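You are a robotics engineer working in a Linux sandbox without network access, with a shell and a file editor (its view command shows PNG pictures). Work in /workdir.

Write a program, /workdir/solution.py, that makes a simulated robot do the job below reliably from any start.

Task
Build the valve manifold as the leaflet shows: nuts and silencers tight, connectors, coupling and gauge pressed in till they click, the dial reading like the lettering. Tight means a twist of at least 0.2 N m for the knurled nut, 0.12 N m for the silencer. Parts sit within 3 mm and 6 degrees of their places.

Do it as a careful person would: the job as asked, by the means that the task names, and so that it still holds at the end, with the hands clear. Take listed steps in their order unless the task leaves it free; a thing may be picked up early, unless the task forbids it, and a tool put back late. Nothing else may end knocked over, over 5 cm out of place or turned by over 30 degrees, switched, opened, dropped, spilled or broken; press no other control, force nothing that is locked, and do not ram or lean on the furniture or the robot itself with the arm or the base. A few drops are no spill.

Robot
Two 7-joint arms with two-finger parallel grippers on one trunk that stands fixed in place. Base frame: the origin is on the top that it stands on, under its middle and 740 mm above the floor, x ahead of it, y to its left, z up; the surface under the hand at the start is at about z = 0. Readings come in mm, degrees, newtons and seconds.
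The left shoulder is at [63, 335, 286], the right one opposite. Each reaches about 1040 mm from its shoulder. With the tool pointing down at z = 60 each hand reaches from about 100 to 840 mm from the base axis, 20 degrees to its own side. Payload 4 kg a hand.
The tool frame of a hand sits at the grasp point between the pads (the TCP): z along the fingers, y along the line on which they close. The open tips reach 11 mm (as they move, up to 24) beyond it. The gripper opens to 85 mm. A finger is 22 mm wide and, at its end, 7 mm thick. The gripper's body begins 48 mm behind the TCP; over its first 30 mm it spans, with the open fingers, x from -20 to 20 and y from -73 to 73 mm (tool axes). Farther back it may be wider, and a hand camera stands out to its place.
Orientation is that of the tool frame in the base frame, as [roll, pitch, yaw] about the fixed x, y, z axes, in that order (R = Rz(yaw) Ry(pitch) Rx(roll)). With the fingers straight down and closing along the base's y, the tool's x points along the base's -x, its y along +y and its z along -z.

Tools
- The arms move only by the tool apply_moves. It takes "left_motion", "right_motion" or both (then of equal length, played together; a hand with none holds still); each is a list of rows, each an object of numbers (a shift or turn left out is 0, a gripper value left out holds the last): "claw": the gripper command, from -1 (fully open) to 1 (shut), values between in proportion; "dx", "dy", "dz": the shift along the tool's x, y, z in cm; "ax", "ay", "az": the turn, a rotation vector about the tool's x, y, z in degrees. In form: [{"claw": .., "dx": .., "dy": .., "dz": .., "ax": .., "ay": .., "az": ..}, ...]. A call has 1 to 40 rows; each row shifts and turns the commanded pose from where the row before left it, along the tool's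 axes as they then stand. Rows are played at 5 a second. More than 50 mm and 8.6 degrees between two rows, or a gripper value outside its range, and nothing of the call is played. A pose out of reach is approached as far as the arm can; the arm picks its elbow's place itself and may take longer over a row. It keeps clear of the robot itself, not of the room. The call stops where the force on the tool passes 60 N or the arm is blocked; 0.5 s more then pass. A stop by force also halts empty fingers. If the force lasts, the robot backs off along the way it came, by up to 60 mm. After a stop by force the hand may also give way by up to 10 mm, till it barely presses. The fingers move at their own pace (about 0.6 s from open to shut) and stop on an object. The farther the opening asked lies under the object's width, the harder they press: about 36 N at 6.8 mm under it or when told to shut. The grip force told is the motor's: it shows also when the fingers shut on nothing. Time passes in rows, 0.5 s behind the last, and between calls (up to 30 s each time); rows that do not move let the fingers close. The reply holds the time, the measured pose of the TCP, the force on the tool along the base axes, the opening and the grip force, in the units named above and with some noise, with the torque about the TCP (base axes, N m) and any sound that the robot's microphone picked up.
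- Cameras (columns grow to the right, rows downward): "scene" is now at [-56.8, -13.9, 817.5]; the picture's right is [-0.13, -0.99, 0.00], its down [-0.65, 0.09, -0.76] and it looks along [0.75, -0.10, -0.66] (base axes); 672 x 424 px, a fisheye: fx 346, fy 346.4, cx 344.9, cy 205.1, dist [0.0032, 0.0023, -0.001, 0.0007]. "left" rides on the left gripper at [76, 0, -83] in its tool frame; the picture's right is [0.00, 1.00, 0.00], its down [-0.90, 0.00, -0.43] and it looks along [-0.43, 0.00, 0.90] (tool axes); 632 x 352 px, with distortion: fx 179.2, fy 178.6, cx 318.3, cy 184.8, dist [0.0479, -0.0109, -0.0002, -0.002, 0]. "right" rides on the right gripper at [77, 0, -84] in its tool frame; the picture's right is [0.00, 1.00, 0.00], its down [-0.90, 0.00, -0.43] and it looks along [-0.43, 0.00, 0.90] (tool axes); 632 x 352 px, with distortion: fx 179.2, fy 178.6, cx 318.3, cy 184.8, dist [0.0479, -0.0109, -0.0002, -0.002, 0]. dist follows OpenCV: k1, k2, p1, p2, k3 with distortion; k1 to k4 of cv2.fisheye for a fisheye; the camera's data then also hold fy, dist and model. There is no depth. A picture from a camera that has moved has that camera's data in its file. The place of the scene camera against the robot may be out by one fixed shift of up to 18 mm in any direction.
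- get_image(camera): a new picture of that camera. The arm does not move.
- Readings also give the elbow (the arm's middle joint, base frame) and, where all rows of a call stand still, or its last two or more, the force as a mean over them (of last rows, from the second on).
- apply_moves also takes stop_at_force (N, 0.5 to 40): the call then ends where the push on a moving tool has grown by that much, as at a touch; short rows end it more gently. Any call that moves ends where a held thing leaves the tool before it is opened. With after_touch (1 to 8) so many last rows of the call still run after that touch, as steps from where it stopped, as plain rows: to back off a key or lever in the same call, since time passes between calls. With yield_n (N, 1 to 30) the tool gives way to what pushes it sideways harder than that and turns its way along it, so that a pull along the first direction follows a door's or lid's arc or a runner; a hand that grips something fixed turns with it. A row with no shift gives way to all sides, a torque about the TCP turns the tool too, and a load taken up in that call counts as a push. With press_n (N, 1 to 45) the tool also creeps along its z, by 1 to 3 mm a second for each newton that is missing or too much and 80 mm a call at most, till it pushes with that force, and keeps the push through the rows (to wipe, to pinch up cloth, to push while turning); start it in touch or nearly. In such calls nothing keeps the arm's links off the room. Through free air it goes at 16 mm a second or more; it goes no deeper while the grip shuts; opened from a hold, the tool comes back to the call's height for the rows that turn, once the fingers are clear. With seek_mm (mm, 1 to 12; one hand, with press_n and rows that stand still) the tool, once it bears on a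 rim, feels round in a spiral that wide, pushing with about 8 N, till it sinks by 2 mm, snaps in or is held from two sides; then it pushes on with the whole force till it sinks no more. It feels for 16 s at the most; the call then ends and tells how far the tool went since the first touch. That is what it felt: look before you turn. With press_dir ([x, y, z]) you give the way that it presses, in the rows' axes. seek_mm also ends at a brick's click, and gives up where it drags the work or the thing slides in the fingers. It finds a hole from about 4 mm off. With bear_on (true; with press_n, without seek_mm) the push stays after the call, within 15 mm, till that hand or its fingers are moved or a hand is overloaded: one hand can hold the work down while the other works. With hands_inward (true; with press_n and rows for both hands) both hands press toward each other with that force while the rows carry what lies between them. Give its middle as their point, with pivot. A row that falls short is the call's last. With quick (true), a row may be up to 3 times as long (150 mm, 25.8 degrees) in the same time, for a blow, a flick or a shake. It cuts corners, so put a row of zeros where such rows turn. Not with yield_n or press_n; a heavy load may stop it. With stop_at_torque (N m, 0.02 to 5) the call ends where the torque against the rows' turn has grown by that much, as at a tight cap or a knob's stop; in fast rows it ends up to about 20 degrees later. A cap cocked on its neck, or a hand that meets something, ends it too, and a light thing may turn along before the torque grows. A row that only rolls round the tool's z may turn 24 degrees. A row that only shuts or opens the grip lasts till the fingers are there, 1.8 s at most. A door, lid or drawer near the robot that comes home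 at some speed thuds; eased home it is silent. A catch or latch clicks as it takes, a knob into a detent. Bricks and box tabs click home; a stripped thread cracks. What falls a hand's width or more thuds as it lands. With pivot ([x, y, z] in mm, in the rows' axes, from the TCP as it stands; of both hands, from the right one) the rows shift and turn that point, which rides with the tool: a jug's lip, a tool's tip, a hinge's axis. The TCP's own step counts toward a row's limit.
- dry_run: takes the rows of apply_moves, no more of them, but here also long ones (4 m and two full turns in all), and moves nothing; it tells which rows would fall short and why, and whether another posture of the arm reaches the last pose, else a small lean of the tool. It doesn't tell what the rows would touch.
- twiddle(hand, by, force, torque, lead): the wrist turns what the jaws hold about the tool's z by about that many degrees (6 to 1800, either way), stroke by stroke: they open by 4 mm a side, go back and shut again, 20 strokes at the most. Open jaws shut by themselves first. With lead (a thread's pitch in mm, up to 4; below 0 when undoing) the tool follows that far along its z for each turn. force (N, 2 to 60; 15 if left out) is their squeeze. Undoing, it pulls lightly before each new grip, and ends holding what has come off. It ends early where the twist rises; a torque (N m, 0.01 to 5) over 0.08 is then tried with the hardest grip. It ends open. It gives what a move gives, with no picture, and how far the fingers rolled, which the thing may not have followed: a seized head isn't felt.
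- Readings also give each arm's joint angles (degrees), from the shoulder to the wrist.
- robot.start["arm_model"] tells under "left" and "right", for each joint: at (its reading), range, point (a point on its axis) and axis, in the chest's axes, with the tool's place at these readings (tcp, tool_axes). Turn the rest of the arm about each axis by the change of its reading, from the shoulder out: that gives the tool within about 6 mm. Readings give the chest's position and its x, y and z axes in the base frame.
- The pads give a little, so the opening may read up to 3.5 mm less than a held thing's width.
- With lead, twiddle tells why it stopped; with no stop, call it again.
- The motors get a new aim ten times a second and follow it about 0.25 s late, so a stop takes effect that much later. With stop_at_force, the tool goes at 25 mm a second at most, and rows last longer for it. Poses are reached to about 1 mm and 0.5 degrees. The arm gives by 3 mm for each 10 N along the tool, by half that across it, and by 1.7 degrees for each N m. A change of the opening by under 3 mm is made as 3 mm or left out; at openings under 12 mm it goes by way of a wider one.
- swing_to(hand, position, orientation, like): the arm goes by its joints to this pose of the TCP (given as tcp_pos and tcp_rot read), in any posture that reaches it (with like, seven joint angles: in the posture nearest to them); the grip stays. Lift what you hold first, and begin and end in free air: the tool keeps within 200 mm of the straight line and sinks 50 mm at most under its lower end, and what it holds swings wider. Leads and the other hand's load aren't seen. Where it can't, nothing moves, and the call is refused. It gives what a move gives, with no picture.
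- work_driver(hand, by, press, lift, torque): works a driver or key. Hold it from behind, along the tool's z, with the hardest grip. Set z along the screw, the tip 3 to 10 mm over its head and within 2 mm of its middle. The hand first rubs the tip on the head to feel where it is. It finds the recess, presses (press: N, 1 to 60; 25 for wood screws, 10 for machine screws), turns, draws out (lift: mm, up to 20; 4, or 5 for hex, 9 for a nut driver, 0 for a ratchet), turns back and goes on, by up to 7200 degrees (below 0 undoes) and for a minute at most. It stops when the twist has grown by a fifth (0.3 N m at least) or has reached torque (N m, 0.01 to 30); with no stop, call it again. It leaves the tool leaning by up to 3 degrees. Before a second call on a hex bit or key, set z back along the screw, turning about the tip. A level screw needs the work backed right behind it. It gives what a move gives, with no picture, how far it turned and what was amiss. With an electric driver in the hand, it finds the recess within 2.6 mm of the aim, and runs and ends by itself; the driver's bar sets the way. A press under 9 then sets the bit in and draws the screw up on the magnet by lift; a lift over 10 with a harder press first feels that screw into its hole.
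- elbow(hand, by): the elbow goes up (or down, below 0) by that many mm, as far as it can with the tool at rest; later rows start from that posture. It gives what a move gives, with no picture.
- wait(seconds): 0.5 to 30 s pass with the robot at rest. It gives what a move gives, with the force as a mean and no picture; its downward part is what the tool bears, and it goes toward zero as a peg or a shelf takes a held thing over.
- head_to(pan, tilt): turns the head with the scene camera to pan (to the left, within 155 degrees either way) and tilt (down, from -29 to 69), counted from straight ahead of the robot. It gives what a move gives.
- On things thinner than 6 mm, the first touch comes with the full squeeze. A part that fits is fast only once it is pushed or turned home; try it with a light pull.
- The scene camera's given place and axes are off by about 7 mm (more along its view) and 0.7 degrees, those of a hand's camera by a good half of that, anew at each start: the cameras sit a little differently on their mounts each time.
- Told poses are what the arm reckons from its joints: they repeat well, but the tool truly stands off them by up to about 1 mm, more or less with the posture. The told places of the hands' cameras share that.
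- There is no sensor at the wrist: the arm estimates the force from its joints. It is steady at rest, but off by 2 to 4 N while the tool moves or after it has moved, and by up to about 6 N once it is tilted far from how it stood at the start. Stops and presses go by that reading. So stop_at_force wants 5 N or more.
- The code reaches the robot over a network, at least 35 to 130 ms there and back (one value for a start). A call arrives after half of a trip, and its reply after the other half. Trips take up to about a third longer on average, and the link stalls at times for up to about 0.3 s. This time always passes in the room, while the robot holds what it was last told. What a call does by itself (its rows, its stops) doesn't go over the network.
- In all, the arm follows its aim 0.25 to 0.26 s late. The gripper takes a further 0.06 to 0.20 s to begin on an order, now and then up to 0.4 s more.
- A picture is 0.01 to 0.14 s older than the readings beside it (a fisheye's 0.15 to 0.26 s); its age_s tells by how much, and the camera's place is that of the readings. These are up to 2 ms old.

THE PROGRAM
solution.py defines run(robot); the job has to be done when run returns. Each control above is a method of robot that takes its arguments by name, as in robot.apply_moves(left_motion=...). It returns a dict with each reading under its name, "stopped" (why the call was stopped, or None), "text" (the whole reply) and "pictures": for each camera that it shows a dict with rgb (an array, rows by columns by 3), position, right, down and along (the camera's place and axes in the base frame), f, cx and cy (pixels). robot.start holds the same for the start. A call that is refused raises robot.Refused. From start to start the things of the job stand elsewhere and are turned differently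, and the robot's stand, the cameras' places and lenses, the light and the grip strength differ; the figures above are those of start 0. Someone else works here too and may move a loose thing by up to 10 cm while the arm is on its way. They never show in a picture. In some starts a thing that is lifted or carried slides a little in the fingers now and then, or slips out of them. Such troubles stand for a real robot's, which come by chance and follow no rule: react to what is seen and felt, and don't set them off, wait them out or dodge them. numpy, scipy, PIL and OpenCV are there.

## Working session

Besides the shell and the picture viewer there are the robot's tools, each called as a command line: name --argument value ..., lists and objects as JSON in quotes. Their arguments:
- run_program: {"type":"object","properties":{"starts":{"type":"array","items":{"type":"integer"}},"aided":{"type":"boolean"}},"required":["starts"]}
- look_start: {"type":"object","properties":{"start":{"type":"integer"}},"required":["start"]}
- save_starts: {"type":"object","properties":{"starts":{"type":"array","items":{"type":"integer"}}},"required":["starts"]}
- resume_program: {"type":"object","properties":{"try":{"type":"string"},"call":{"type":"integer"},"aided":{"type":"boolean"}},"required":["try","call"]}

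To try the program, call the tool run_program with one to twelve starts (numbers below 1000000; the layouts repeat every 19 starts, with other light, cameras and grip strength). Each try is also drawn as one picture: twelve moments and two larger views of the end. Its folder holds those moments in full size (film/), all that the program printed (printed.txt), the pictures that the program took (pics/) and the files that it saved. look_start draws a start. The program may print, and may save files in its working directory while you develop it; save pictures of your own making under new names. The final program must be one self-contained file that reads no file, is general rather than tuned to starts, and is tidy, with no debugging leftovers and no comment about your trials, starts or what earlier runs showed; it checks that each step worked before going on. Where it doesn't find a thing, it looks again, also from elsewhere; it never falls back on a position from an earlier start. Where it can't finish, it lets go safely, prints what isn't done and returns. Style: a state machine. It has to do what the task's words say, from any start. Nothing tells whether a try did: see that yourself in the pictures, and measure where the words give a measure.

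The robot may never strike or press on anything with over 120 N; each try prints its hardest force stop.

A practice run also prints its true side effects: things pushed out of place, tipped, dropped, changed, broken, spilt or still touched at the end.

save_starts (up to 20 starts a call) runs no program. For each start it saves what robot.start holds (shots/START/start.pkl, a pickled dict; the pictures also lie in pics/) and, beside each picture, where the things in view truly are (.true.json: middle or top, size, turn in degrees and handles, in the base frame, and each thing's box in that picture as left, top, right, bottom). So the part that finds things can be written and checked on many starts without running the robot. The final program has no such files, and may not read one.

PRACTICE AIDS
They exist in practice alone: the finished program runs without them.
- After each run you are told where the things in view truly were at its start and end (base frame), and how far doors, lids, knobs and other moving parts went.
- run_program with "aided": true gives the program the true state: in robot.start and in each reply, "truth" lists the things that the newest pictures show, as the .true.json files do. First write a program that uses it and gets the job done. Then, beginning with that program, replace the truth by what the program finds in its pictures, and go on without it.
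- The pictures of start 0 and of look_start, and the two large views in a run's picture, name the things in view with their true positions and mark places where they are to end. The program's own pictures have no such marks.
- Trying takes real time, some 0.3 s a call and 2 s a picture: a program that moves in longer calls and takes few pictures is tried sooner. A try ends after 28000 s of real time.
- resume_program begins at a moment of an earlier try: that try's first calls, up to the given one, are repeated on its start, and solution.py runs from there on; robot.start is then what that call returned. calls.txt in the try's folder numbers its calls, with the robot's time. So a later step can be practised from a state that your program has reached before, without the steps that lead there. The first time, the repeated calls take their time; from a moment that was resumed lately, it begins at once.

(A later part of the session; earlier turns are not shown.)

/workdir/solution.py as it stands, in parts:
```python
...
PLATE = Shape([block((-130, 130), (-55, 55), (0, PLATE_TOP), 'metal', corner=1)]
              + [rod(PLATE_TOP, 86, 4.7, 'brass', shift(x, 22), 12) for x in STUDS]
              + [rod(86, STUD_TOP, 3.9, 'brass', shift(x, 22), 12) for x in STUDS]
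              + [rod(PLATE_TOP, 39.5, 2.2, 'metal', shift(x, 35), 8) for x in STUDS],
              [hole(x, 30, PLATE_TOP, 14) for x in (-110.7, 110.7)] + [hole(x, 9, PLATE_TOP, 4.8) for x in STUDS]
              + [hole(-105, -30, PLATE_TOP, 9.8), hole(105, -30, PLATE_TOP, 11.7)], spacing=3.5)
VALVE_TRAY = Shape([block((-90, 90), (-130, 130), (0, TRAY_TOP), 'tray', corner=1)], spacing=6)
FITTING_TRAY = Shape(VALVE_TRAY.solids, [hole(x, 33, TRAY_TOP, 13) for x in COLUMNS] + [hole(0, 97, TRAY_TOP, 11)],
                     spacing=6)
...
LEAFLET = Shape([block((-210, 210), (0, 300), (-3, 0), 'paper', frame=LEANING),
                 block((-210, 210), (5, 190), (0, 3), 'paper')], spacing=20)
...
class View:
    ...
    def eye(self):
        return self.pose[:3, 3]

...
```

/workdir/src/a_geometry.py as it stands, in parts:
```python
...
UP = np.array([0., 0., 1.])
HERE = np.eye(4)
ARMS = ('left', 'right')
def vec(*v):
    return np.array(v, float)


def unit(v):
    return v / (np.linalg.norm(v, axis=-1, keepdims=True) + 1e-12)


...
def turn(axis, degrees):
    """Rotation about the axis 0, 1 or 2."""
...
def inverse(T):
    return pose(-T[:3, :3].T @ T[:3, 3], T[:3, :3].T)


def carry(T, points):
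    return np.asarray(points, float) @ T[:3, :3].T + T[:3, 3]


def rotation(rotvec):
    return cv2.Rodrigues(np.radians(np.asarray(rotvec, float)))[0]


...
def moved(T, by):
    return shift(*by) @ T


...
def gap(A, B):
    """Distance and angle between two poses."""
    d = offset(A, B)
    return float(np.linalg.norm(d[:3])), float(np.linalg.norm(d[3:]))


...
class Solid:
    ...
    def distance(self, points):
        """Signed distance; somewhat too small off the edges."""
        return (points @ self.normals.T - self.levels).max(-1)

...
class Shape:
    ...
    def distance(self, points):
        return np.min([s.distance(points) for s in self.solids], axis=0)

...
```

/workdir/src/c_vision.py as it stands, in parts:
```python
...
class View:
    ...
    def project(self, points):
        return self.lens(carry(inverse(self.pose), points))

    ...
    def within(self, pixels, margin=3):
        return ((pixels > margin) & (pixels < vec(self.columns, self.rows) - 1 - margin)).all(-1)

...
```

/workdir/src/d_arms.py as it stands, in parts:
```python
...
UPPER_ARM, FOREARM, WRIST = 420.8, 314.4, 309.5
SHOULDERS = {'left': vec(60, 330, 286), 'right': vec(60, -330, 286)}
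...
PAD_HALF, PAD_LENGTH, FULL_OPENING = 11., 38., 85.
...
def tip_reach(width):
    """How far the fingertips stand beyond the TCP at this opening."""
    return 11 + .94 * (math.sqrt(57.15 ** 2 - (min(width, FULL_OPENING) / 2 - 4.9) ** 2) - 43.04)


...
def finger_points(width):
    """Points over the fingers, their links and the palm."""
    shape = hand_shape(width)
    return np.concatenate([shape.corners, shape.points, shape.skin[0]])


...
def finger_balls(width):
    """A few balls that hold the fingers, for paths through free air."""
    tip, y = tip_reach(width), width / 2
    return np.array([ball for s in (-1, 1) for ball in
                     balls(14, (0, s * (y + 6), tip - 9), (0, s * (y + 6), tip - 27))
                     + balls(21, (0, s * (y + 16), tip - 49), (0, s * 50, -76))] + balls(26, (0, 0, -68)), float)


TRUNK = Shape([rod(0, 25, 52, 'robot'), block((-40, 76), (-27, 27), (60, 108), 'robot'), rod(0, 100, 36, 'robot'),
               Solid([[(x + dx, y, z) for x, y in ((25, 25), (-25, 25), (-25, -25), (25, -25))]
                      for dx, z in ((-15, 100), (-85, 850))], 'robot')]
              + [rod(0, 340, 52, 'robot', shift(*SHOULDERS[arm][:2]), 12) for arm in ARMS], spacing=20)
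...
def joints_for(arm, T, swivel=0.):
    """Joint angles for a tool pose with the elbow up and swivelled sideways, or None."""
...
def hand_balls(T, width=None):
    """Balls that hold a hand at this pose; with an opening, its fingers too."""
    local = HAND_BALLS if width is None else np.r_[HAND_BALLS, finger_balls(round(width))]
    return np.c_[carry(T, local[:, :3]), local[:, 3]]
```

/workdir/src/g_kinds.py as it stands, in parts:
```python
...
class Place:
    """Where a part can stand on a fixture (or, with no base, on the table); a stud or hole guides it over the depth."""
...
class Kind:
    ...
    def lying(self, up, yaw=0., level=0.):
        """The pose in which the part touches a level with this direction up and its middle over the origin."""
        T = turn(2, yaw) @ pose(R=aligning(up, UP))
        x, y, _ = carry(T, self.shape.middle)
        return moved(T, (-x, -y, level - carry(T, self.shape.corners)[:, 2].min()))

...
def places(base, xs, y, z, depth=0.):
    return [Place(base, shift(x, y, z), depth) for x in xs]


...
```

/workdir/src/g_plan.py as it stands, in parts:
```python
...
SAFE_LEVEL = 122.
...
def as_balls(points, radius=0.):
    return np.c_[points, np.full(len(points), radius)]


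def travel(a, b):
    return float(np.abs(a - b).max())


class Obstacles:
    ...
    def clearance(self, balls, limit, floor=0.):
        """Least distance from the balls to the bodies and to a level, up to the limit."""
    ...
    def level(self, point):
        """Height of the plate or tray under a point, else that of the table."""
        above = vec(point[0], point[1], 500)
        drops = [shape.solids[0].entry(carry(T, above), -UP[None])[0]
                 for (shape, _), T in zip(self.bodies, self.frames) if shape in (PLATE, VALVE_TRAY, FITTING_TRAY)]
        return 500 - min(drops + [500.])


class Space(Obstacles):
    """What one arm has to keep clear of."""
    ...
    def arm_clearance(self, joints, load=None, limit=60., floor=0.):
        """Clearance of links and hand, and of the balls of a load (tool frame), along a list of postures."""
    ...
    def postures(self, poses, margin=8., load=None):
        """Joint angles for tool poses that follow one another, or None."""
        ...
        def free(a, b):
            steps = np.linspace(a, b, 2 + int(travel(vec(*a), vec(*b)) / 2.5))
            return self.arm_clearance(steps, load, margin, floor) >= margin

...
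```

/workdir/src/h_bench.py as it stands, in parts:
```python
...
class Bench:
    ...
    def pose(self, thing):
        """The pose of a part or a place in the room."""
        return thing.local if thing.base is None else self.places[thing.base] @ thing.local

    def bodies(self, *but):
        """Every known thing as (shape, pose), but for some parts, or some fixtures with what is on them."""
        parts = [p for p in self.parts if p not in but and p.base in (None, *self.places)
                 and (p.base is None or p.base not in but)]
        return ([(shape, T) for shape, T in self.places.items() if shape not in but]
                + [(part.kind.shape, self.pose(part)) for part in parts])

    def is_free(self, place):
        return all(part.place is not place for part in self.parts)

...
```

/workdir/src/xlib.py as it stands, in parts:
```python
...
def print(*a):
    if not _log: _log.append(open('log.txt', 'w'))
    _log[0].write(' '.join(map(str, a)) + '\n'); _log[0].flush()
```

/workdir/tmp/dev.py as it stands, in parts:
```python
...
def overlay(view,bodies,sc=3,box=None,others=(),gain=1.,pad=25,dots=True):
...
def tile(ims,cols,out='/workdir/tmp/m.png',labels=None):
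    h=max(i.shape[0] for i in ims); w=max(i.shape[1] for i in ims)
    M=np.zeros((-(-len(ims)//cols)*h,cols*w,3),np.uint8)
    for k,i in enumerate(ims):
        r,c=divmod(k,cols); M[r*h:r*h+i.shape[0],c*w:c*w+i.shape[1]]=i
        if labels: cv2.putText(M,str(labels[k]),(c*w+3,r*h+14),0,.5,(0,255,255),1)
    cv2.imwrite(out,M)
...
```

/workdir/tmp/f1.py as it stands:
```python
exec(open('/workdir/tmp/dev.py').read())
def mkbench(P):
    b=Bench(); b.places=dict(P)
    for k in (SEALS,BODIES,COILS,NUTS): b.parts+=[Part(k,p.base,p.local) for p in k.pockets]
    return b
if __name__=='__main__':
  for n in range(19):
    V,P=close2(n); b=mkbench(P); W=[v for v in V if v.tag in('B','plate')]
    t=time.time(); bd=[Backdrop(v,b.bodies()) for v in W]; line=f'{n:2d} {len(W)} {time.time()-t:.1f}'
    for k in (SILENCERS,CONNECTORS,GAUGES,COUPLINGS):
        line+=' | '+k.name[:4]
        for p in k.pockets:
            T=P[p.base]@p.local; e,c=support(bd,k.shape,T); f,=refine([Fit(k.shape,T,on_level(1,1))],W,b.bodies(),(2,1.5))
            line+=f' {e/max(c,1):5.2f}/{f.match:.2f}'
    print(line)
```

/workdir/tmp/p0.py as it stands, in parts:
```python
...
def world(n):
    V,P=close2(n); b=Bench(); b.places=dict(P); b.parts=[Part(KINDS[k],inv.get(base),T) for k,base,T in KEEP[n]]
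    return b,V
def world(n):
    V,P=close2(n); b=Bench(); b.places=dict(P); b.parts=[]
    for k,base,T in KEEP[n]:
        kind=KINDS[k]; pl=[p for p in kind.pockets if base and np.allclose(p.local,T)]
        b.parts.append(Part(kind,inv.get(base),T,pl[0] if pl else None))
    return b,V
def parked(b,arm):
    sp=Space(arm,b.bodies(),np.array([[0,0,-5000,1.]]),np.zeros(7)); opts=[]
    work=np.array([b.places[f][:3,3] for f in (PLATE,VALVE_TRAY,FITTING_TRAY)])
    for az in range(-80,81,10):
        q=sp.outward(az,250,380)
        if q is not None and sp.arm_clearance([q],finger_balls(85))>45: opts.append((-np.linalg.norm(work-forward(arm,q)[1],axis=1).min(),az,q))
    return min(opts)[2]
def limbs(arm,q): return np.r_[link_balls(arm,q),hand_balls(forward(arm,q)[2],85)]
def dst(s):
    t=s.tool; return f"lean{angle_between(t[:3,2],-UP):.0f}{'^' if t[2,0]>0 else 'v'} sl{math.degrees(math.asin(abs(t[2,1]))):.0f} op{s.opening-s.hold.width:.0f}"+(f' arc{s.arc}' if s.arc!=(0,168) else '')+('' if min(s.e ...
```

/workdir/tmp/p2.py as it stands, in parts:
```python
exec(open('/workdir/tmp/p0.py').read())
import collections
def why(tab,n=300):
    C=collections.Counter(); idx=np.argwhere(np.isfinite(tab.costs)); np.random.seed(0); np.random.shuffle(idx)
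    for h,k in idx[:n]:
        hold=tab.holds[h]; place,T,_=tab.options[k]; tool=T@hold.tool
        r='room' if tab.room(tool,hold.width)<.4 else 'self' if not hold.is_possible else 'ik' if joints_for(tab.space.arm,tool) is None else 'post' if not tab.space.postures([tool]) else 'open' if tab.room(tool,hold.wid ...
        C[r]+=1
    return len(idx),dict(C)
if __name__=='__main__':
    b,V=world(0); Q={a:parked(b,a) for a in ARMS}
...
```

```bash
cd /workdir; cat > src/i_planner.py <<'E'


# ---------------------------------------------------------------------------
# Holds, and the choice of one that serves to take a part up and to put it down
# ---------------------------------------------------------------------------

ROOM, STROKE_STEP, FULL_STROKE = 3.5, 12, 168
OPENINGS = ((14, 0), (10, 6), (7, 14))
DEPTHS = (-7, -4, -1.5, .5, 2.5, 4.5, 7, 11, 16)
SIDESTEPS = (0, 3.5, -3.5, 7, -7)
ARM_CHANGE = 30.


class Hold:
    """The tool's pose in a part's frame; a straight hold has the tool's z down the part's axis."""

    def __init__(self, shape, tool, width, cost=0., is_straight=False):
        self.shape, self.tool, self.width, self.cost, self.is_straight = shape, tool, width, cost, is_straight
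        self.lean = math.degrees(math.acos(min(max(-tool[2, 2], -1.), 1.)))

    @functools.cached_property
    def is_possible(self):
        return self.shape.distance(carry(self.tool, finger_points(round(self.width + 5)))).min() > 1

    def at(self, tool):
        return Hold(self.shape, tool, self.width, self.cost, self.is_straight)

    def load(self):
        """Balls, in the tool frame, that hold the fingers and the part."""
        part = [(*carry(inverse(self.tool), solid.middle), .8 * solid.radius) for solid in self.shape.solids]
        return np.r_[finger_balls(round(self.width)), part]


@functools.lru_cache(maxsize=None)
def holds_of(kind):
    holds = []
    for grip in kind.grips:
        axis, middle = np.eye(3)[grip.axis], (grip.low + grip.high) / 2
        face = np.array(list(itertools.product(np.linspace(-.47, .47, 11), repeat=3))) * (grip.high - grip.low)
        face = np.unique(face * (1 - axis), axis=0)
        angles = range(0, 360, 15)
        if kind.is_round:
            angles = [0] if grip.axis == 2 else [*range(0, 181, 15), 4]
        options = []
        for sign, angle in itertools.product((1, -1), angles):
            z = rotation(angle * axis) @ (RIGHT if grip.axis == 2 else BOTTOM)
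            R = np.c_[np.cross(sign * axis, z), sign * axis, z]
            x, _, along = (face @ R).T
            for side, tip in itertools.product(SIDESTEPS, along.max() - vec(*DEPTHS)):
                covered = (np.abs(x - side) < PAD_HALF - 1.5) & (along < tip - .5) & (along > tip - PAD_LENGTH + 4)
                if covered.any():
                    lever = np.linalg.norm(middle + face[covered].mean(0) - kind.shape.middle)
                    cost = grip.cost + .5 * abs(side) + .4 * lever + 25 * (angle == 4)
                    cost += 2 * max(along[covered].min() + 6 - tip, 0)
                    tool = pose(middle + R @ vec(side, 0, tip - tip_reach(grip.width)), R)
                    options.append((covered.mean(), tool, cost, grip.axis != 2 and angle < 5 and side == 0))
        most = max(share for share, *_ in options)
        holds += [Hold(kind.shape, tool, grip.width, cost + 30 * (1 - share / most), is_straight)
                  for share, tool, cost, is_straight in options if share > .35 * most]
    return holds


class Way:
    """From a tool pose along a direction to a bend, and on to a top where the hand is over everything."""

    def __init__(self, direction, bend, top, joints):
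        self.direction, self.bend, self.top, self.joints = direction, bend, top, joints


class Stance:
    """A hold at a pose of the part, with the ways for the empty and the loaded hand and the free roll of the tool."""

    def __init__(self, place, T, hold, opening, empty, loaded, arc):
        self.place, self.pose, self.hold, self.tool = place, T, hold, T @ hold.tool
        self.opening, self.empty, self.loaded, self.arc = opening, empty, loaded, arc


class Stances:
    """A table of costs for holds at options (place, pose, cost); guessed at first, and worked out on demand."""

    def __init__(self, space, holds, options, turning=False):
        self.space, self.holds, self.options, self.turning, self.known = space, holds, options, turning, {}
        tools = np.array([T for _, T, _ in options]) @ np.array([hold.tool for hold in holds])[:, None]
        lean = np.degrees(np.arccos(np.clip(-tools[..., 2, 2], -1, 1)))
        slant = np.degrees(np.arcsin(np.minimum(np.abs(tools[..., 2, 1]), 1)))
        reach = np.linalg.norm(tools[..., :3, 3] - WRIST * tools[..., :3, 2] - SHOULDERS[space.arm], axis=-1)
        width, tip = np.array([[hold.width, tip_reach(hold.width)] for hold in holds]).T[..., None]
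        lowest = (tools[..., 2, 3] + tip * tools[..., 2, 2] - PAD_HALF * np.abs(tools[..., 2, 0])
                  - (width / 2 + 7) * np.abs(tools[..., 2, 1]))
        lowest -= [space.level(T[:3, 3]) if place.depth else 0. for place, T, _ in options]
        costs = (.2 * lean + .5 * np.maximum(lean - 45, 0) + slant + .15 * np.maximum(np.abs(reach - 480) - 180, 0)
                 + [cost for _, _, cost in options])
        self.costs = np.where((lean < 69) & (slant < 31) & (reach > 251) & (reach < 727) & (lowest > 0), costs, np.inf)

    def settle(self, h):
        """The stance for the cheapest option of a hold; None if it has just turned out impossible."""
        k = self.costs[h].argmin()
        if (h, k) not in self.known:
            cost, self.known[h, k] = self.examine(self.holds[h], *self.options[k][:2])
            self.costs[h, k] += cost
        return self.known[h, k]

    def room(self, tool, width, lift=ROOM):
        """The room about the fingers; when lifted, that at their sides."""
        return self.space.clearance(as_balls(carry(tool, finger_points(round(width))) + lift * UP), ROOM)

    def examine(self, hold, place, T):
        tool, space, impossible = T @ hold.tool, self.space, (np.inf, None)
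        under = self.room(tool, hold.width, 0.) if joints_for(space.arm, tool) is not None else 0.
        joints = under > (1.8 if self.turning else .3) and hold.is_possible and space.postures([tool])
        if not joints:
            return impossible
        cost, opening = min((cost + 10 * (ROOM - room), hold.width + play) if room > .4 else (np.inf, 0)
                            for play, cost in OPENINGS if hold.width + play < FULL_OPENING
                            for room in [self.room(tool, hold.width + play)])
        if not opening or self.room(tool, opening, 0.) < .2:
            return impossible
        arc = self.free_arc(tool, hold.width + 8) if self.turning else (0, FULL_STROKE)
        if arc[1] < 48:
            return impossible
        along_pads = unit(UP - tool[2, 1] * tool[:3, 1])
        directions = [along_pads, unit(along_pads - tool[:3, 2]), -tool[:3, 2]]
        fingers, part = carry(tool, finger_points(round(hold.width))), carry(T, hold.shape.points)
        empty = self.way(tool, carry(tool, finger_points(round(opening))), directions, 0.)
        if place.depth:
            loaded = empty and self.way(tool, fingers, [UP], place.depth, part[:, 2].min())
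        else:
            loaded = empty and self.way(tool, np.r_[fingers, part], [UP] + directions, 0.)
        if not loaded:
            return impossible
        cost += 3 * max(2.5 - under, 0) + .8 * (25 - space.arm_clearance(joints, limit=25.))
        cost += (FULL_STROKE - arc[1] + arc[0]) / 6 + 10 * sum(1 - way.direction[2] for way in (empty, loaded))
        return cost + .02 * travel(empty.joints, space.joints), Stance(place, T, hold, opening, empty, loaded, arc)

    def way(self, tool, points, directions, depth, lowest=np.inf):
        """The way along the first of the directions in which the points come free."""
        space, balls = self.space, hand_balls(tool)
        least = space.clearance(as_balls(points), 1.) - .7
        lowest = min(lowest, points[:, 2].min(), (balls[:, 2] - balls[:, 3]).min())
        inward = unit((SHOULDERS[space.arm] - tool[:3, 3]) * (1, 1, 0))
        for direction, pull in itertools.product(directions, (0, 45)):
            bend = max(45., depth + 12) * direction
            top = bend + max(SAFE_LEVEL - lowest - bend[2], 0.) * UP + pull * inward
            shifts = [k * direction for k in (4, 10, 18, 30, 45)] + [(2 * bend + top) / 3, (bend + 2 * top) / 3]
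            if all(space.clearance(as_balls(points + by), least) >= least for by in shifts):
                joints = space.postures([tool, moved(tool, bend), moved(tool, top)])
                if joints:
                    return Way(direction, moved(tool, bend), moved(tool, top), joints[-1])
        return None

    def free_arc(self, tool, width):
        """How far the tool can roll back and on."""
        arc = [0, 0]
        for end, step in ((1, STROKE_STEP), (0, -STROKE_STEP)):
            while arc[1] - arc[0] < FULL_STROKE and (end or arc[1] >= 48):
                rolls = [tool @ turn(2, arc[end] + k * step) for k in (0, 1)]
                if self.room(rolls[1], width) < ROOM or not self.space.postures(rolls):
                    break
                arc[end] += step
        return arc


def cheapest(tables, limit=np.inf):
    """The cost of the best hold that serves in all the tables, and its stance in each; None if over the limit."""
    own = np.array([hold.cost for hold in tables[0].holds])
    best, patience, totals = None, 6000, own + sum(table.costs.min(1) for table in tables)
    while patience and totals.min() < limit:
        h = totals.argmin()
        stances = list(itertools.takewhile(bool, (table.settle(h) for table in tables)))
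        before, totals[h] = totals[h], own[h] + sum(table.costs[h].min() for table in tables)
        if len(stances) == len(tables):
            total = own[h] + sum(table.cost_of(stance) for table, stance in zip(tables, stances))
            if total < limit:
                best, limit, patience = (total, *stances), total, min(patience, 20 if tables[-1].turning else 100)
        patience -= 1
    return best


class Planner:
    """Plans moves of a part with one arm. Each plan is a cost with the stances for taking and for putting."""

    def __init__(self, bench, space, kind, place, T):
        self.bench, self.space, self.kind, self.place, self.pose = bench, space, kind, place, T

    def taking(self, holds, twins=None):
        twins = twins or [twin for twin in self.kind.twins if (self.pose @ twin)[2, 2] > -.5] or self.kind.twins
        return Stances(self.space, holds, [(self.place, self.pose @ twin, 0.) for twin in twins])

    def putting(self, holds, places):
        """Stances at the places; a gauge on its seat has to read one way, and a pocket may be let fall into."""
        options, kind = [], self.kind
        for place in places:
            rolls = ROLLS if kind.is_round and place not in GAUGES.seats else [HERE]
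            drops = {0., place.depth * .4} if place in kind.pockets else [0.]
            options += [(place, moved(self.bench.pose(place), drop * UP) @ roll, 4 * drop)
                        for roll in rolls for drop in drops]
        turning = bool(kind.thread) and places[0] in kind.seats and holds[0].is_straight
        return Stances(self.space, holds, options, turning)

    def seating(self, holds, seats, limit):
        if self.kind is GAUGES:
            holds = [hold.at(roll @ hold.tool) for hold in holds for roll in ROLLS]
        return cheapest([self.taking(holds, [HERE] * (self.kind is GAUGES)), self.putting(holds, seats)], limit)

    def to_seat(self, seats, limit=np.inf):
        fastened = self.kind.thread or self.kind.clicks
        return self.seating([hold for hold in holds_of(self.kind) if hold.is_straight or not fastened], seats, limit)

    def to_seat_leaning(self, seats, limit=np.inf):
        if not (self.kind.thread or self.kind.clicks):
            return None
        most = 31 if self.kind.clicks else 61
        return self.seating([hold for hold in holds_of(self.kind) if not hold.is_straight and hold.lean < most],
                            seats, limit)

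    def to_pocket(self, _, limit=np.inf):
        pockets = [pocket for pocket in self.kind.pockets if self.is_clear(pocket)]
        if not pockets or self.place in self.kind.pockets:
            return None
        return cheapest([self.taking(holds_of(self.kind)), self.putting(holds_of(self.kind), pockets)], limit)

    def to_table(self, seats, limit=np.inf):
        """A move to a rest from which the part can go on."""
        holds, rests = holds_of(self.kind), self.rests()
        tables = [self.taking(holds), self.putting(holds, rests)] if rests else []
        for _ in range(12 if rests else 0):
            plan = cheapest(tables, limit)
            if plan is None:
                break
            rest = plan[2].place
            onward = Planner(self.bench, self.space, self.kind, rest, rest.local)
            if onward.to_pocket(seats) or onward.to_seat(seats):
                return plan
            tables[1].costs[:, [gap(place.local, rest.local) < (1, 1) for place, _, _ in tables[1].options]] = np.inf
        return None

    def is_clear(self, place):
        """Whether nothing lies in the way of a part at this place."""
        points = carry(self.bench.pose(place), self.kind.shape.points) + (place.depth + 4) * UP
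        return self.bench.is_free(place) and self.space.clearance(as_balls(points), 2.) >= 2

    def rests(self):
        """Places on the table, in every way in which the part lies still."""
        return [Place(None, moved(self.kind.lying(up, yaw), spot))
                for spot in self.open_spots() for up in self.kind.rests for yaw in range(0, 360, 30)]

    def open_spots(self):
        """Points of the table between the fixtures and the robot that have much room around them."""
        corners = [carry(self.bench.places[f], f.corners) for f in (PLATE, VALVE_TRAY, FITTING_TRAY, LEAFLET)]
        hull = cv2.convexHull(np.concatenate(corners + [TRUNK.corners])[:, :2].astype(np.float32))
        spots, chosen, shoulder = [], [], SHOULDERS[self.space.arm]
        for x, y in itertools.product(range(0, 800, 20), range(-700, 700, 20)):
            reach = math.hypot(x - shoulder[0], y - shoulder[1])
            if 220 < reach < 640 and cv2.pointPolygonTest(hull, (x, y), True) > 40:
                room = self.space.clearance(vec((x, y, 10, 0)), 110., -200.)
                away = np.linalg.norm(self.bench.pose(self.kind.pockets[0])[:2, 3] - (x, y))
                spots.append((room - .05 * abs(reach - 420) - .04 * away, room, vec(x, y, 0)))
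        for _, room, spot in sorted(spots, key=lambda spot: -spot[0]):
            if room > 45 and all(np.linalg.norm(spot - other) > 100 for other in chosen):
                chosen.append(spot)
        return chosen[:2]


STAGES = (Planner.to_seat, Planner.to_pocket, Planner.to_seat_leaning, Planner.to_table)
E
python - <<'E'
p='/workdir/src/i_planner.py'; s=open(p).read()
s=s.replace("""            cost, self.known[h, k] = self.examine(self.holds[h], *self.options[k][:2])
            self.costs[h, k] += cost
        return self.known[h, k]
""","""            cost, self.known[h, k] = self.examine(self.holds[h], *self.options[k][:2])
            self.costs[h, k] += cost
        return self.known[h, k] and (self.costs[h, k], self.known[h, k])
""").replace('"""The stance for the cheapest option of a hold; None','"""The cost and the stance for the cheapest option of a hold; None')
s=s.replace("""        stances = list(itertools.takewhile(bool, (table.settle(h) for table in tables)))
        before, totals[h] = totals[h], own[h] + sum(table.costs[h].min() for table in tables)
        if len(stances) == len(tables):
            total = own[h] + sum(table.cost_of(stance) for table, stance in zip(tables, stances))
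            if total < limit:
                best, limit, patience = (total, *stances), total, min(patience, 20 if tables[-1].turning else 100)
""","""        settled = list(itertools.takewhile(bool, (table.settle(h) for table in tables)))
        totals[h] = own[h] + sum(table.costs[h].min() for table in tables)
        if len(settled) == len(tables):
            costs, stances = zip(*settled)
            if own[h] + sum(costs) < limit:
                limit, patience = own[h] + sum(costs), min(patience, 30 if tables[-1].turning else 150)
                best = (limit, *stances)
""")
s=s.replace("[gap(place.local, rest.local) < (1, 1) for place, _, _ in tables[1].options]","[place is rest for place, _, _ in tables[1].options]")
open(p,'w').write(s)
E
cat > tmp/p1.py <<'E'
exec(open('/workdir/tmp/p0.py').read())
verbose=sys.argv[1]=='v'
for n in map(int,sys.argv[2:]):
    b,V=world(n); Q={a:parked(b,a) for a in ARMS}; arm='left'; t00=time.time(); moves=0
    for kind in KINDS:
        for _ in range(8):
            seats=[s for s in kind.seats if b.is_free(s)]
            parts=[p for p in b.parts if p.kind is kind and p.place not in kind.seats]
            if not seats: break
            if not parts: print(n,kind.name,'MISSING'); break
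            t=time.time(); best=None
            for stage in STAGES:
                for a in sorted(ARMS,key=lambda a:a!=arm):
                    for p in parts:
                        o=ARMS[1-ARMS.index(a)]; pl=Planner(b,Space(a,b.bodies(p),limbs(o,Q[o]),Q[a]),kind,p.place or Place(p.base,p.local),b.pose(p))
                        r=stage(pl,seats,(best[0] if best else np.inf)-ARM_CHANGE*(a!=arm))
                        if r: best=(r[0]+ARM_CHANGE*(a!=arm),r[1],r[2],a,p)
                if best: break
            if not best: print(n,kind.name,'NO PLAN',[(carry(inverse(b.places[FITTING_TRAY]),b.pose(p)[:3,3]).round(),b.pose(p)[2,:3].round(2)) for p in parts],round(time.time()-t)); break
            c,pick,put,arm,p=best; moves+=1
            if verbose or stage.__name__ not in('to_seat','to_pocket') or c>110: print(n,kind.name[:5],stage.__name__[3:],arm[0],f'c{c:.0f} w{pick.hold.width:.0f}',dst(pick),'|',dst(put),f'{time.time()-t:.0f}s')
            p.base,p.local,p.place=put.place.base,(put.place.local if put.place.base else put.pose),(put.place if put.place.base else None)
    print(n,'total',round(time.time()-t00),moves,flush=True)
E
timeout 550 python tmp/p1.py v 0
```

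```text
0 silen table l c30 w23 lean18^ sl0 op14 | lean18^ sl0 op14 4s
0 silen pocket l c74 w23 lean42v sl0 op14 | lean60^ sl0 op14 1s
0 silen seat r c52 w23 lean0v sl0 op14 | lean0^ sl0 op14 arc[-72, 48] 1s
0 silen table r c8 w23 lean3v sl0 op14 | lean3v sl0 op14 3s
0 silen pocket r c83 w23 lean57^ sl0 op14 | lean45v sl0 op14 1s
0 silen seat r c65 w23 lean4v sl0 op14 | lean4v sl0 op14 arc[-36, 84] 1s
0 seal  seat r c41 w42 lean0^ sl0 op14 | lean0^ sl0 op14 2s
0 seal  seat r c42 w42 lean0^ sl0 op14 | lean0^ sl0 op14 1s
0 seal  seat r c47 w42 lean0^ sl0 op14 | lean0^ sl0 op14 0s
0 valve seat r c29 w52 lean0^ sl0 op14 | lean0^ sl0 op14 10s
0 valve seat r c29 w52 lean0^ sl0 op14 | lean0^ sl0 op14 6s
0 valve seat r c34 w52 lean0^ sl0 op14 | lean0^ sl0 op14 2s
0 coil seat r c20 w30 lean0^ sl0 op14 | lean0^ sl0 op14 5s
0 coil seat r c20 w30 lean0^ sl0 op14 | lean0^ sl0 op14 3s
0 coil seat r c30 w30 lean0^ sl0 op14 | lean0^ sl0 op14 1s
0 knurl seat l c49 w25 lean0v sl0 op14 | lean0v sl0 op14 arc[0, 168] 2s
0 knurl seat_leaning l c33 w25 lean15^ sl0 op14 | lean15^ sl0 op14 3s
0 knurl seat_leaning l c35 w25 lean30^ sl0 op14 | lean30^ sl0 op14 1s
0 conne seat r c45 w24 lean0v sl0 op14 | lean0^ sl0 op14 0s
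0 conne pocket r c41 w38 lean45^ sl0 op14 | lean45v sl0 op14 0s
0 conne seat r c19 w24 lean0v sl0 op14 | lean0^ sl0 op14 0s
0 conne table r c34 w38 lean30v sl0 op14 | lean30v sl0 op14 1s
0 conne pocket r c41 w38 lean45^ sl0 op14 | lean45v sl0 op14 0s
0 conne seat r c24 w24 lean0v sl0 op14 | lean0^ sl0 op14 0s
0 gauge seat_leaning r c25 w40 lean15v sl0 op14 | lean15v sl0 op14 2s
0 coupl pocket r c51 w19 lean45v sl0 op14 | lean45^ sl0 op14 0s
0 coupl seat r c11 w19 lean0v sl0 op14 | lean0^ sl0 op14 3s
0 total 54 27
```

```bash
cd /workdir; export OMP_NUM_THREADS=1; (timeout 570 python tmp/p1.py a 1 2 3 4 5 6 7 8 9 > tmp/oa.txt 2>&1 & timeout 570 python tmp/p1.py b 10 11 12 13 14 15 16 17 18 > tmp/ob.txt 2>&1; wait); cat tmp/oa.txt tmp/ob.txt | sed 's/ sl0//g; s/ op14//g; s/lean//g'
```

```text
1 silen table l c101 w44 32^ sl12 slanted | 12^ sl12 slanted 1s
1 seal plate NO PLAN [(array([-711.,  -90.,   29.]), array([-0.,  0.,  1.])), (array([-652., -103.,   29.]), array([-0.,  0.,  1.])), (array([-592., -115.,   29.]), array([-0.,  0.,  1.]))] 1
1 knurl seat_ing l c27 w25 15v | 15v 13s
1 knurl seat_ing l c31 w25 15v | 15v 15s
1 knurl seat_ing l c35 w25 15^ | 15^ 1s
1 conne seat_ing r c53 w24 15v | 15v 2s
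1 total 53 20
2 silen table l c25 w23 27v sl1 | 27v 4s
2 silencer NO PLAN [(array([-103.,  108.,   13.]), array([-0.  ,  0.98, -0.21]))] 1
2 seal plate NO PLAN [(array([-694., -104.,   29.]), array([-0.,  0.,  1.]))] 0
2 conne seat_ing l c52 w24 15^ | 15^ 2s
2 conne table r c58 w38 1^ sl1 | 0^ 5s
2 coupl table r c33 w19 15v sl15 slanted | 0^ 1s
2 total 64 23
3 silen table r c29 w23 10^ sl3 | 33^ 4s
3 knurl seat_ing r c31 w25 15v | 15v 0s
3 gauge table r c7 w40 0^ | 0^ 4s
3 gauge seat_ing r c18 w40 15^ | 15^ 3s
3 total 49 24
4 silen table r c130 w44 12v sl12 slanted | 12v sl12 slanted 5s
4 coupl table l c48 w37 15v | 0v 3s
4 total 50 24
5 seal plate NO PLAN [(array([-713.,  -93.,   29.]), array([0., 0., 1.])), (array([-652.,  -96.,   29.]), array([0., 0., 1.])), (array([-592., -100.,   29.]), array([0., 0., 1.]))] 1
5 knurl seat_ing l c31 w25 15v | 15v 3s
5 conne table l c26 w38 15v | 15v 8s
5 conne table l c40 w38 30v | 30v 4s
5 coupl table r c53 w37 0^ | 0^ 2s
5 total 52 23
6 conne table l c85 w38 45^ | 45v 4s
6 conne seat_ing l c24 w24 15v | 15v 1s
6 total 63 24
7 silen table l c83 w44 17v sl12 slanted | 12^ sl12 slanted 3s
7 seal plate NO PLAN [(array([-654., -108.,   29.]), array([-0.,  0.,  1.])), (array([-594., -104.,   29.]), array([-0.,  0.,  1.])), (array([-533.,  -99.,   29.]), array([-0.,  0.,  1.]))] 1
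7 knurl seat_ing l c31 w25 15v | 15v 4s
7 total 54 19
8 silen table l c102 w44 19^ sl12 slanted | 12v sl12 slanted 5s
8 conne table l c62 w38 15v | 15v 11s
8 coupl table l c88 w37 15^ | 0^ 7s
8 total 83 25
10 silen table l c11 w23 3v | 3v 7s
10 conne table r c82 w36 15^ | 15^ 9s
10 connector NO PLAN [(array([122., -92.,  12.]), array([ 1., -0.,  0.]))] 2
10 total 73 22
11 silen table l c76 w44 12^ sl12 slanted | 12^ sl12 slanted 4s
11 seal  table l c30 w42 0^ | 0^ 2s
11 seal  table l c30 w42 0^ | 0^ 2s
11 seal  table l c30 w42 0^ | 0^ 2s
11 conne table r c18 w38 0^ | 0v 3s
11 total 59 29
12 silen table l c92 w23 38v sl21 op10 slanted | 33v 2s
12 knurl seat_ing l c30 w25 15v | 15v 0s
12 conne table l c50 w36 0v | 0v 4s
12 total 49 24
13 silen table l c13 w23 5^ sl3 | 3^ 4s
13 silen table l c96 w44 12^ sl12 op10 slanted | 12v sl12 slanted 6s
13 conne seat_ing l c37 w24 15v | 15v 3s
13 conne table l c61 w36 0^ | 0^ 7s
13 conne seat_ing l c37 w24 15v | 15v 3s
13 coupl table l c69 w37 0^ | 0v 2s
13 total 70 28
14 silencer NO PLAN [(array([144., -36.,  13.]), array([-0.07,  0.97, -0.22]))] 8
14 knurl seat_ing l c33 w25 15^ | 15^ 4s
14 knurl seat_ing l c42 w25 30^ | 30^ 1s
14 conne seat_ing r c22 w24 15v | 15v 0s
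14 gauge pocket r c127 w40 41v sl30 slanted | 60^ 1s
14 gauge seat_ing r c24 w40 15v | 15v 2s
14 total 54 19
15 silen table l c27 w23 11^ sl7 | 33^ 8s
15 silen table l c90 w44 19v sl12 slanted | 12^ sl12 slanted 4s
15 knurl seat_ing l c30 w25 15v | 15v 2s
15 conne table l c61 w36 15v | 15v 5s
15 gauge NO PLAN [(array([-29., 213.,  26.]), array([ 0., -0., -1.]))] 60
15 total 123 26
16 silen table r c70 w23 15^ sl15 op7 slanted | 3^ 2s
16 seal plate NO PLAN [(array([-745.,  -33.,   29.]), array([0., 0., 1.]))] 0
16 total 52 20
17 silen table l c24 w23 12^ | 12^ 4s
17 seal plate NO PLAN [(array([-666., -109.,   29.]), array([0., 0., 1.])), (array([-606., -100.,   29.]), array([0., 0., 1.])), (array([-546.,  -90.,   29.]), array([0., 0., 1.]))] 1
17 knurl seat_ing l c31 w25 15v | 15v 4s
17 conne table l c18 w38 0^ | 0v 8s
17 total 46 21
```

```bash
cd /workdir; python - <<'E'
p='/workdir/src/i_planner.py'; s=open(p).read()
s=s.replace("if share > .35 * most]","if share > .28 * most]")
s=s.replace('''"""Stances at the places; a gauge on its seat has to read one way, and a pocket may be let fall into."""''','''"""Stances at the places; a gauge on its seat has to read one way, and a guided part may fall a little."""''')
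s=s.replace("drops = {0., place.depth * .4} if place in kind.pockets else [0.]","drops = (0., 3.5) if place.depth and (place in kind.pockets or kind is SEALS) else [0.]")
open(p,'w').write(s)
E
cat > tmp/p3.py <<'E'
exec(open('/workdir/tmp/p2.py').read().split("if __name__")[0])
ims=[]
for n,kind,xy in ((2,SILENCERS,(-103,108)),(14,SILENCERS,(144,-36)),(10,CONNECTORS,(122,-92)),(15,GAUGES,(-29,213))):
    b,V=world(n); Q={a:parked(b,a) for a in ARMS}
    p=min((p for p in b.parts if p.kind is kind),key=lambda p:np.linalg.norm(carry(inverse(b.places[FITTING_TRAY]),b.pose(p)[:3,3])[:2]-xy))
    print(n,b.pose(p)[:3,3].round(),b.pose(p)[:3,2].round(2))
    for a in ARMS:
        o=ARMS[1-ARMS.index(a)]; pl=Planner(b,Space(a,b.bodies(p),limbs(o,Q[o]),Q[a]),kind,Place(None,p.local),p.local)
        print('  ',a,why(pl.taking(holds_of(kind)),1500),[s[:2] for s in pl.open_spots()])
    c=b.pose(p)[:3,3]; v=min((v for v in V if v.camera!='scene' and v.within(v.project(c[None]),40)[0]),key=lambda v:np.linalg.norm(v.eye-c))
    u=v.project(c[None])[0].astype(int); ims.append(overlay(v,[(kind.shape,b.pose(p))],400,(max(u[0]-90,0),max(u[1]-70,0),u[0]+90,u[1]+70),gain=1.3))
tile(ims,2,labels=[2,14,10,15])
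E
python tmp/p3.py
```

```text
2 [ 433. -198.   13.] [-0.96 -0.2  -0.21]
   left (514, {'room': 512, 'open': 1, 'ik': 1}) [array([220., -80.]), array([ 100., -140.])]
   right (632, {'room': 630, 'ik': 1, 'open': 1}) [array([220., -80.]), array([ 80., 140.])]
14 [ 269. -548.   13.] [ 0.63  0.75 -0.22]
   left (20, {'room': 20}) [array([  80., -160.]), array([360., -60.])]
   right (566, {'way': 69, 'ik': 57, 'ok': 337, 'post': 49, 'room': 50, 'open': 4}) [array([ 80., 140.]), array([360., -60.])]
10 [79. 30. 12.] [0.38 0.93 0.  ]
   left (574, {'room': 574}) [array([ 140., -140.]), array([  40., -160.])]
   right (624, {'room': 584, 'ik': 20, 'way': 7, 'post': 10, 'open': 3}) [array([  0., 180.]), array([ 360., -200.])]
15 [400. -77.  25.] [-0. -0. -1.]
   left (3494, {'room': 863, 'post': 468, 'way': 90, 'ik': 49, 'ok': 30}) [array([ 140., -160.]), array([  20., -160.])]
   right (3608, {'room': 848, 'post': 451, 'ok': 67, 'ik': 111, 'way': 23}) [array([  0., 180.]), array([ 180., -140.])]
```

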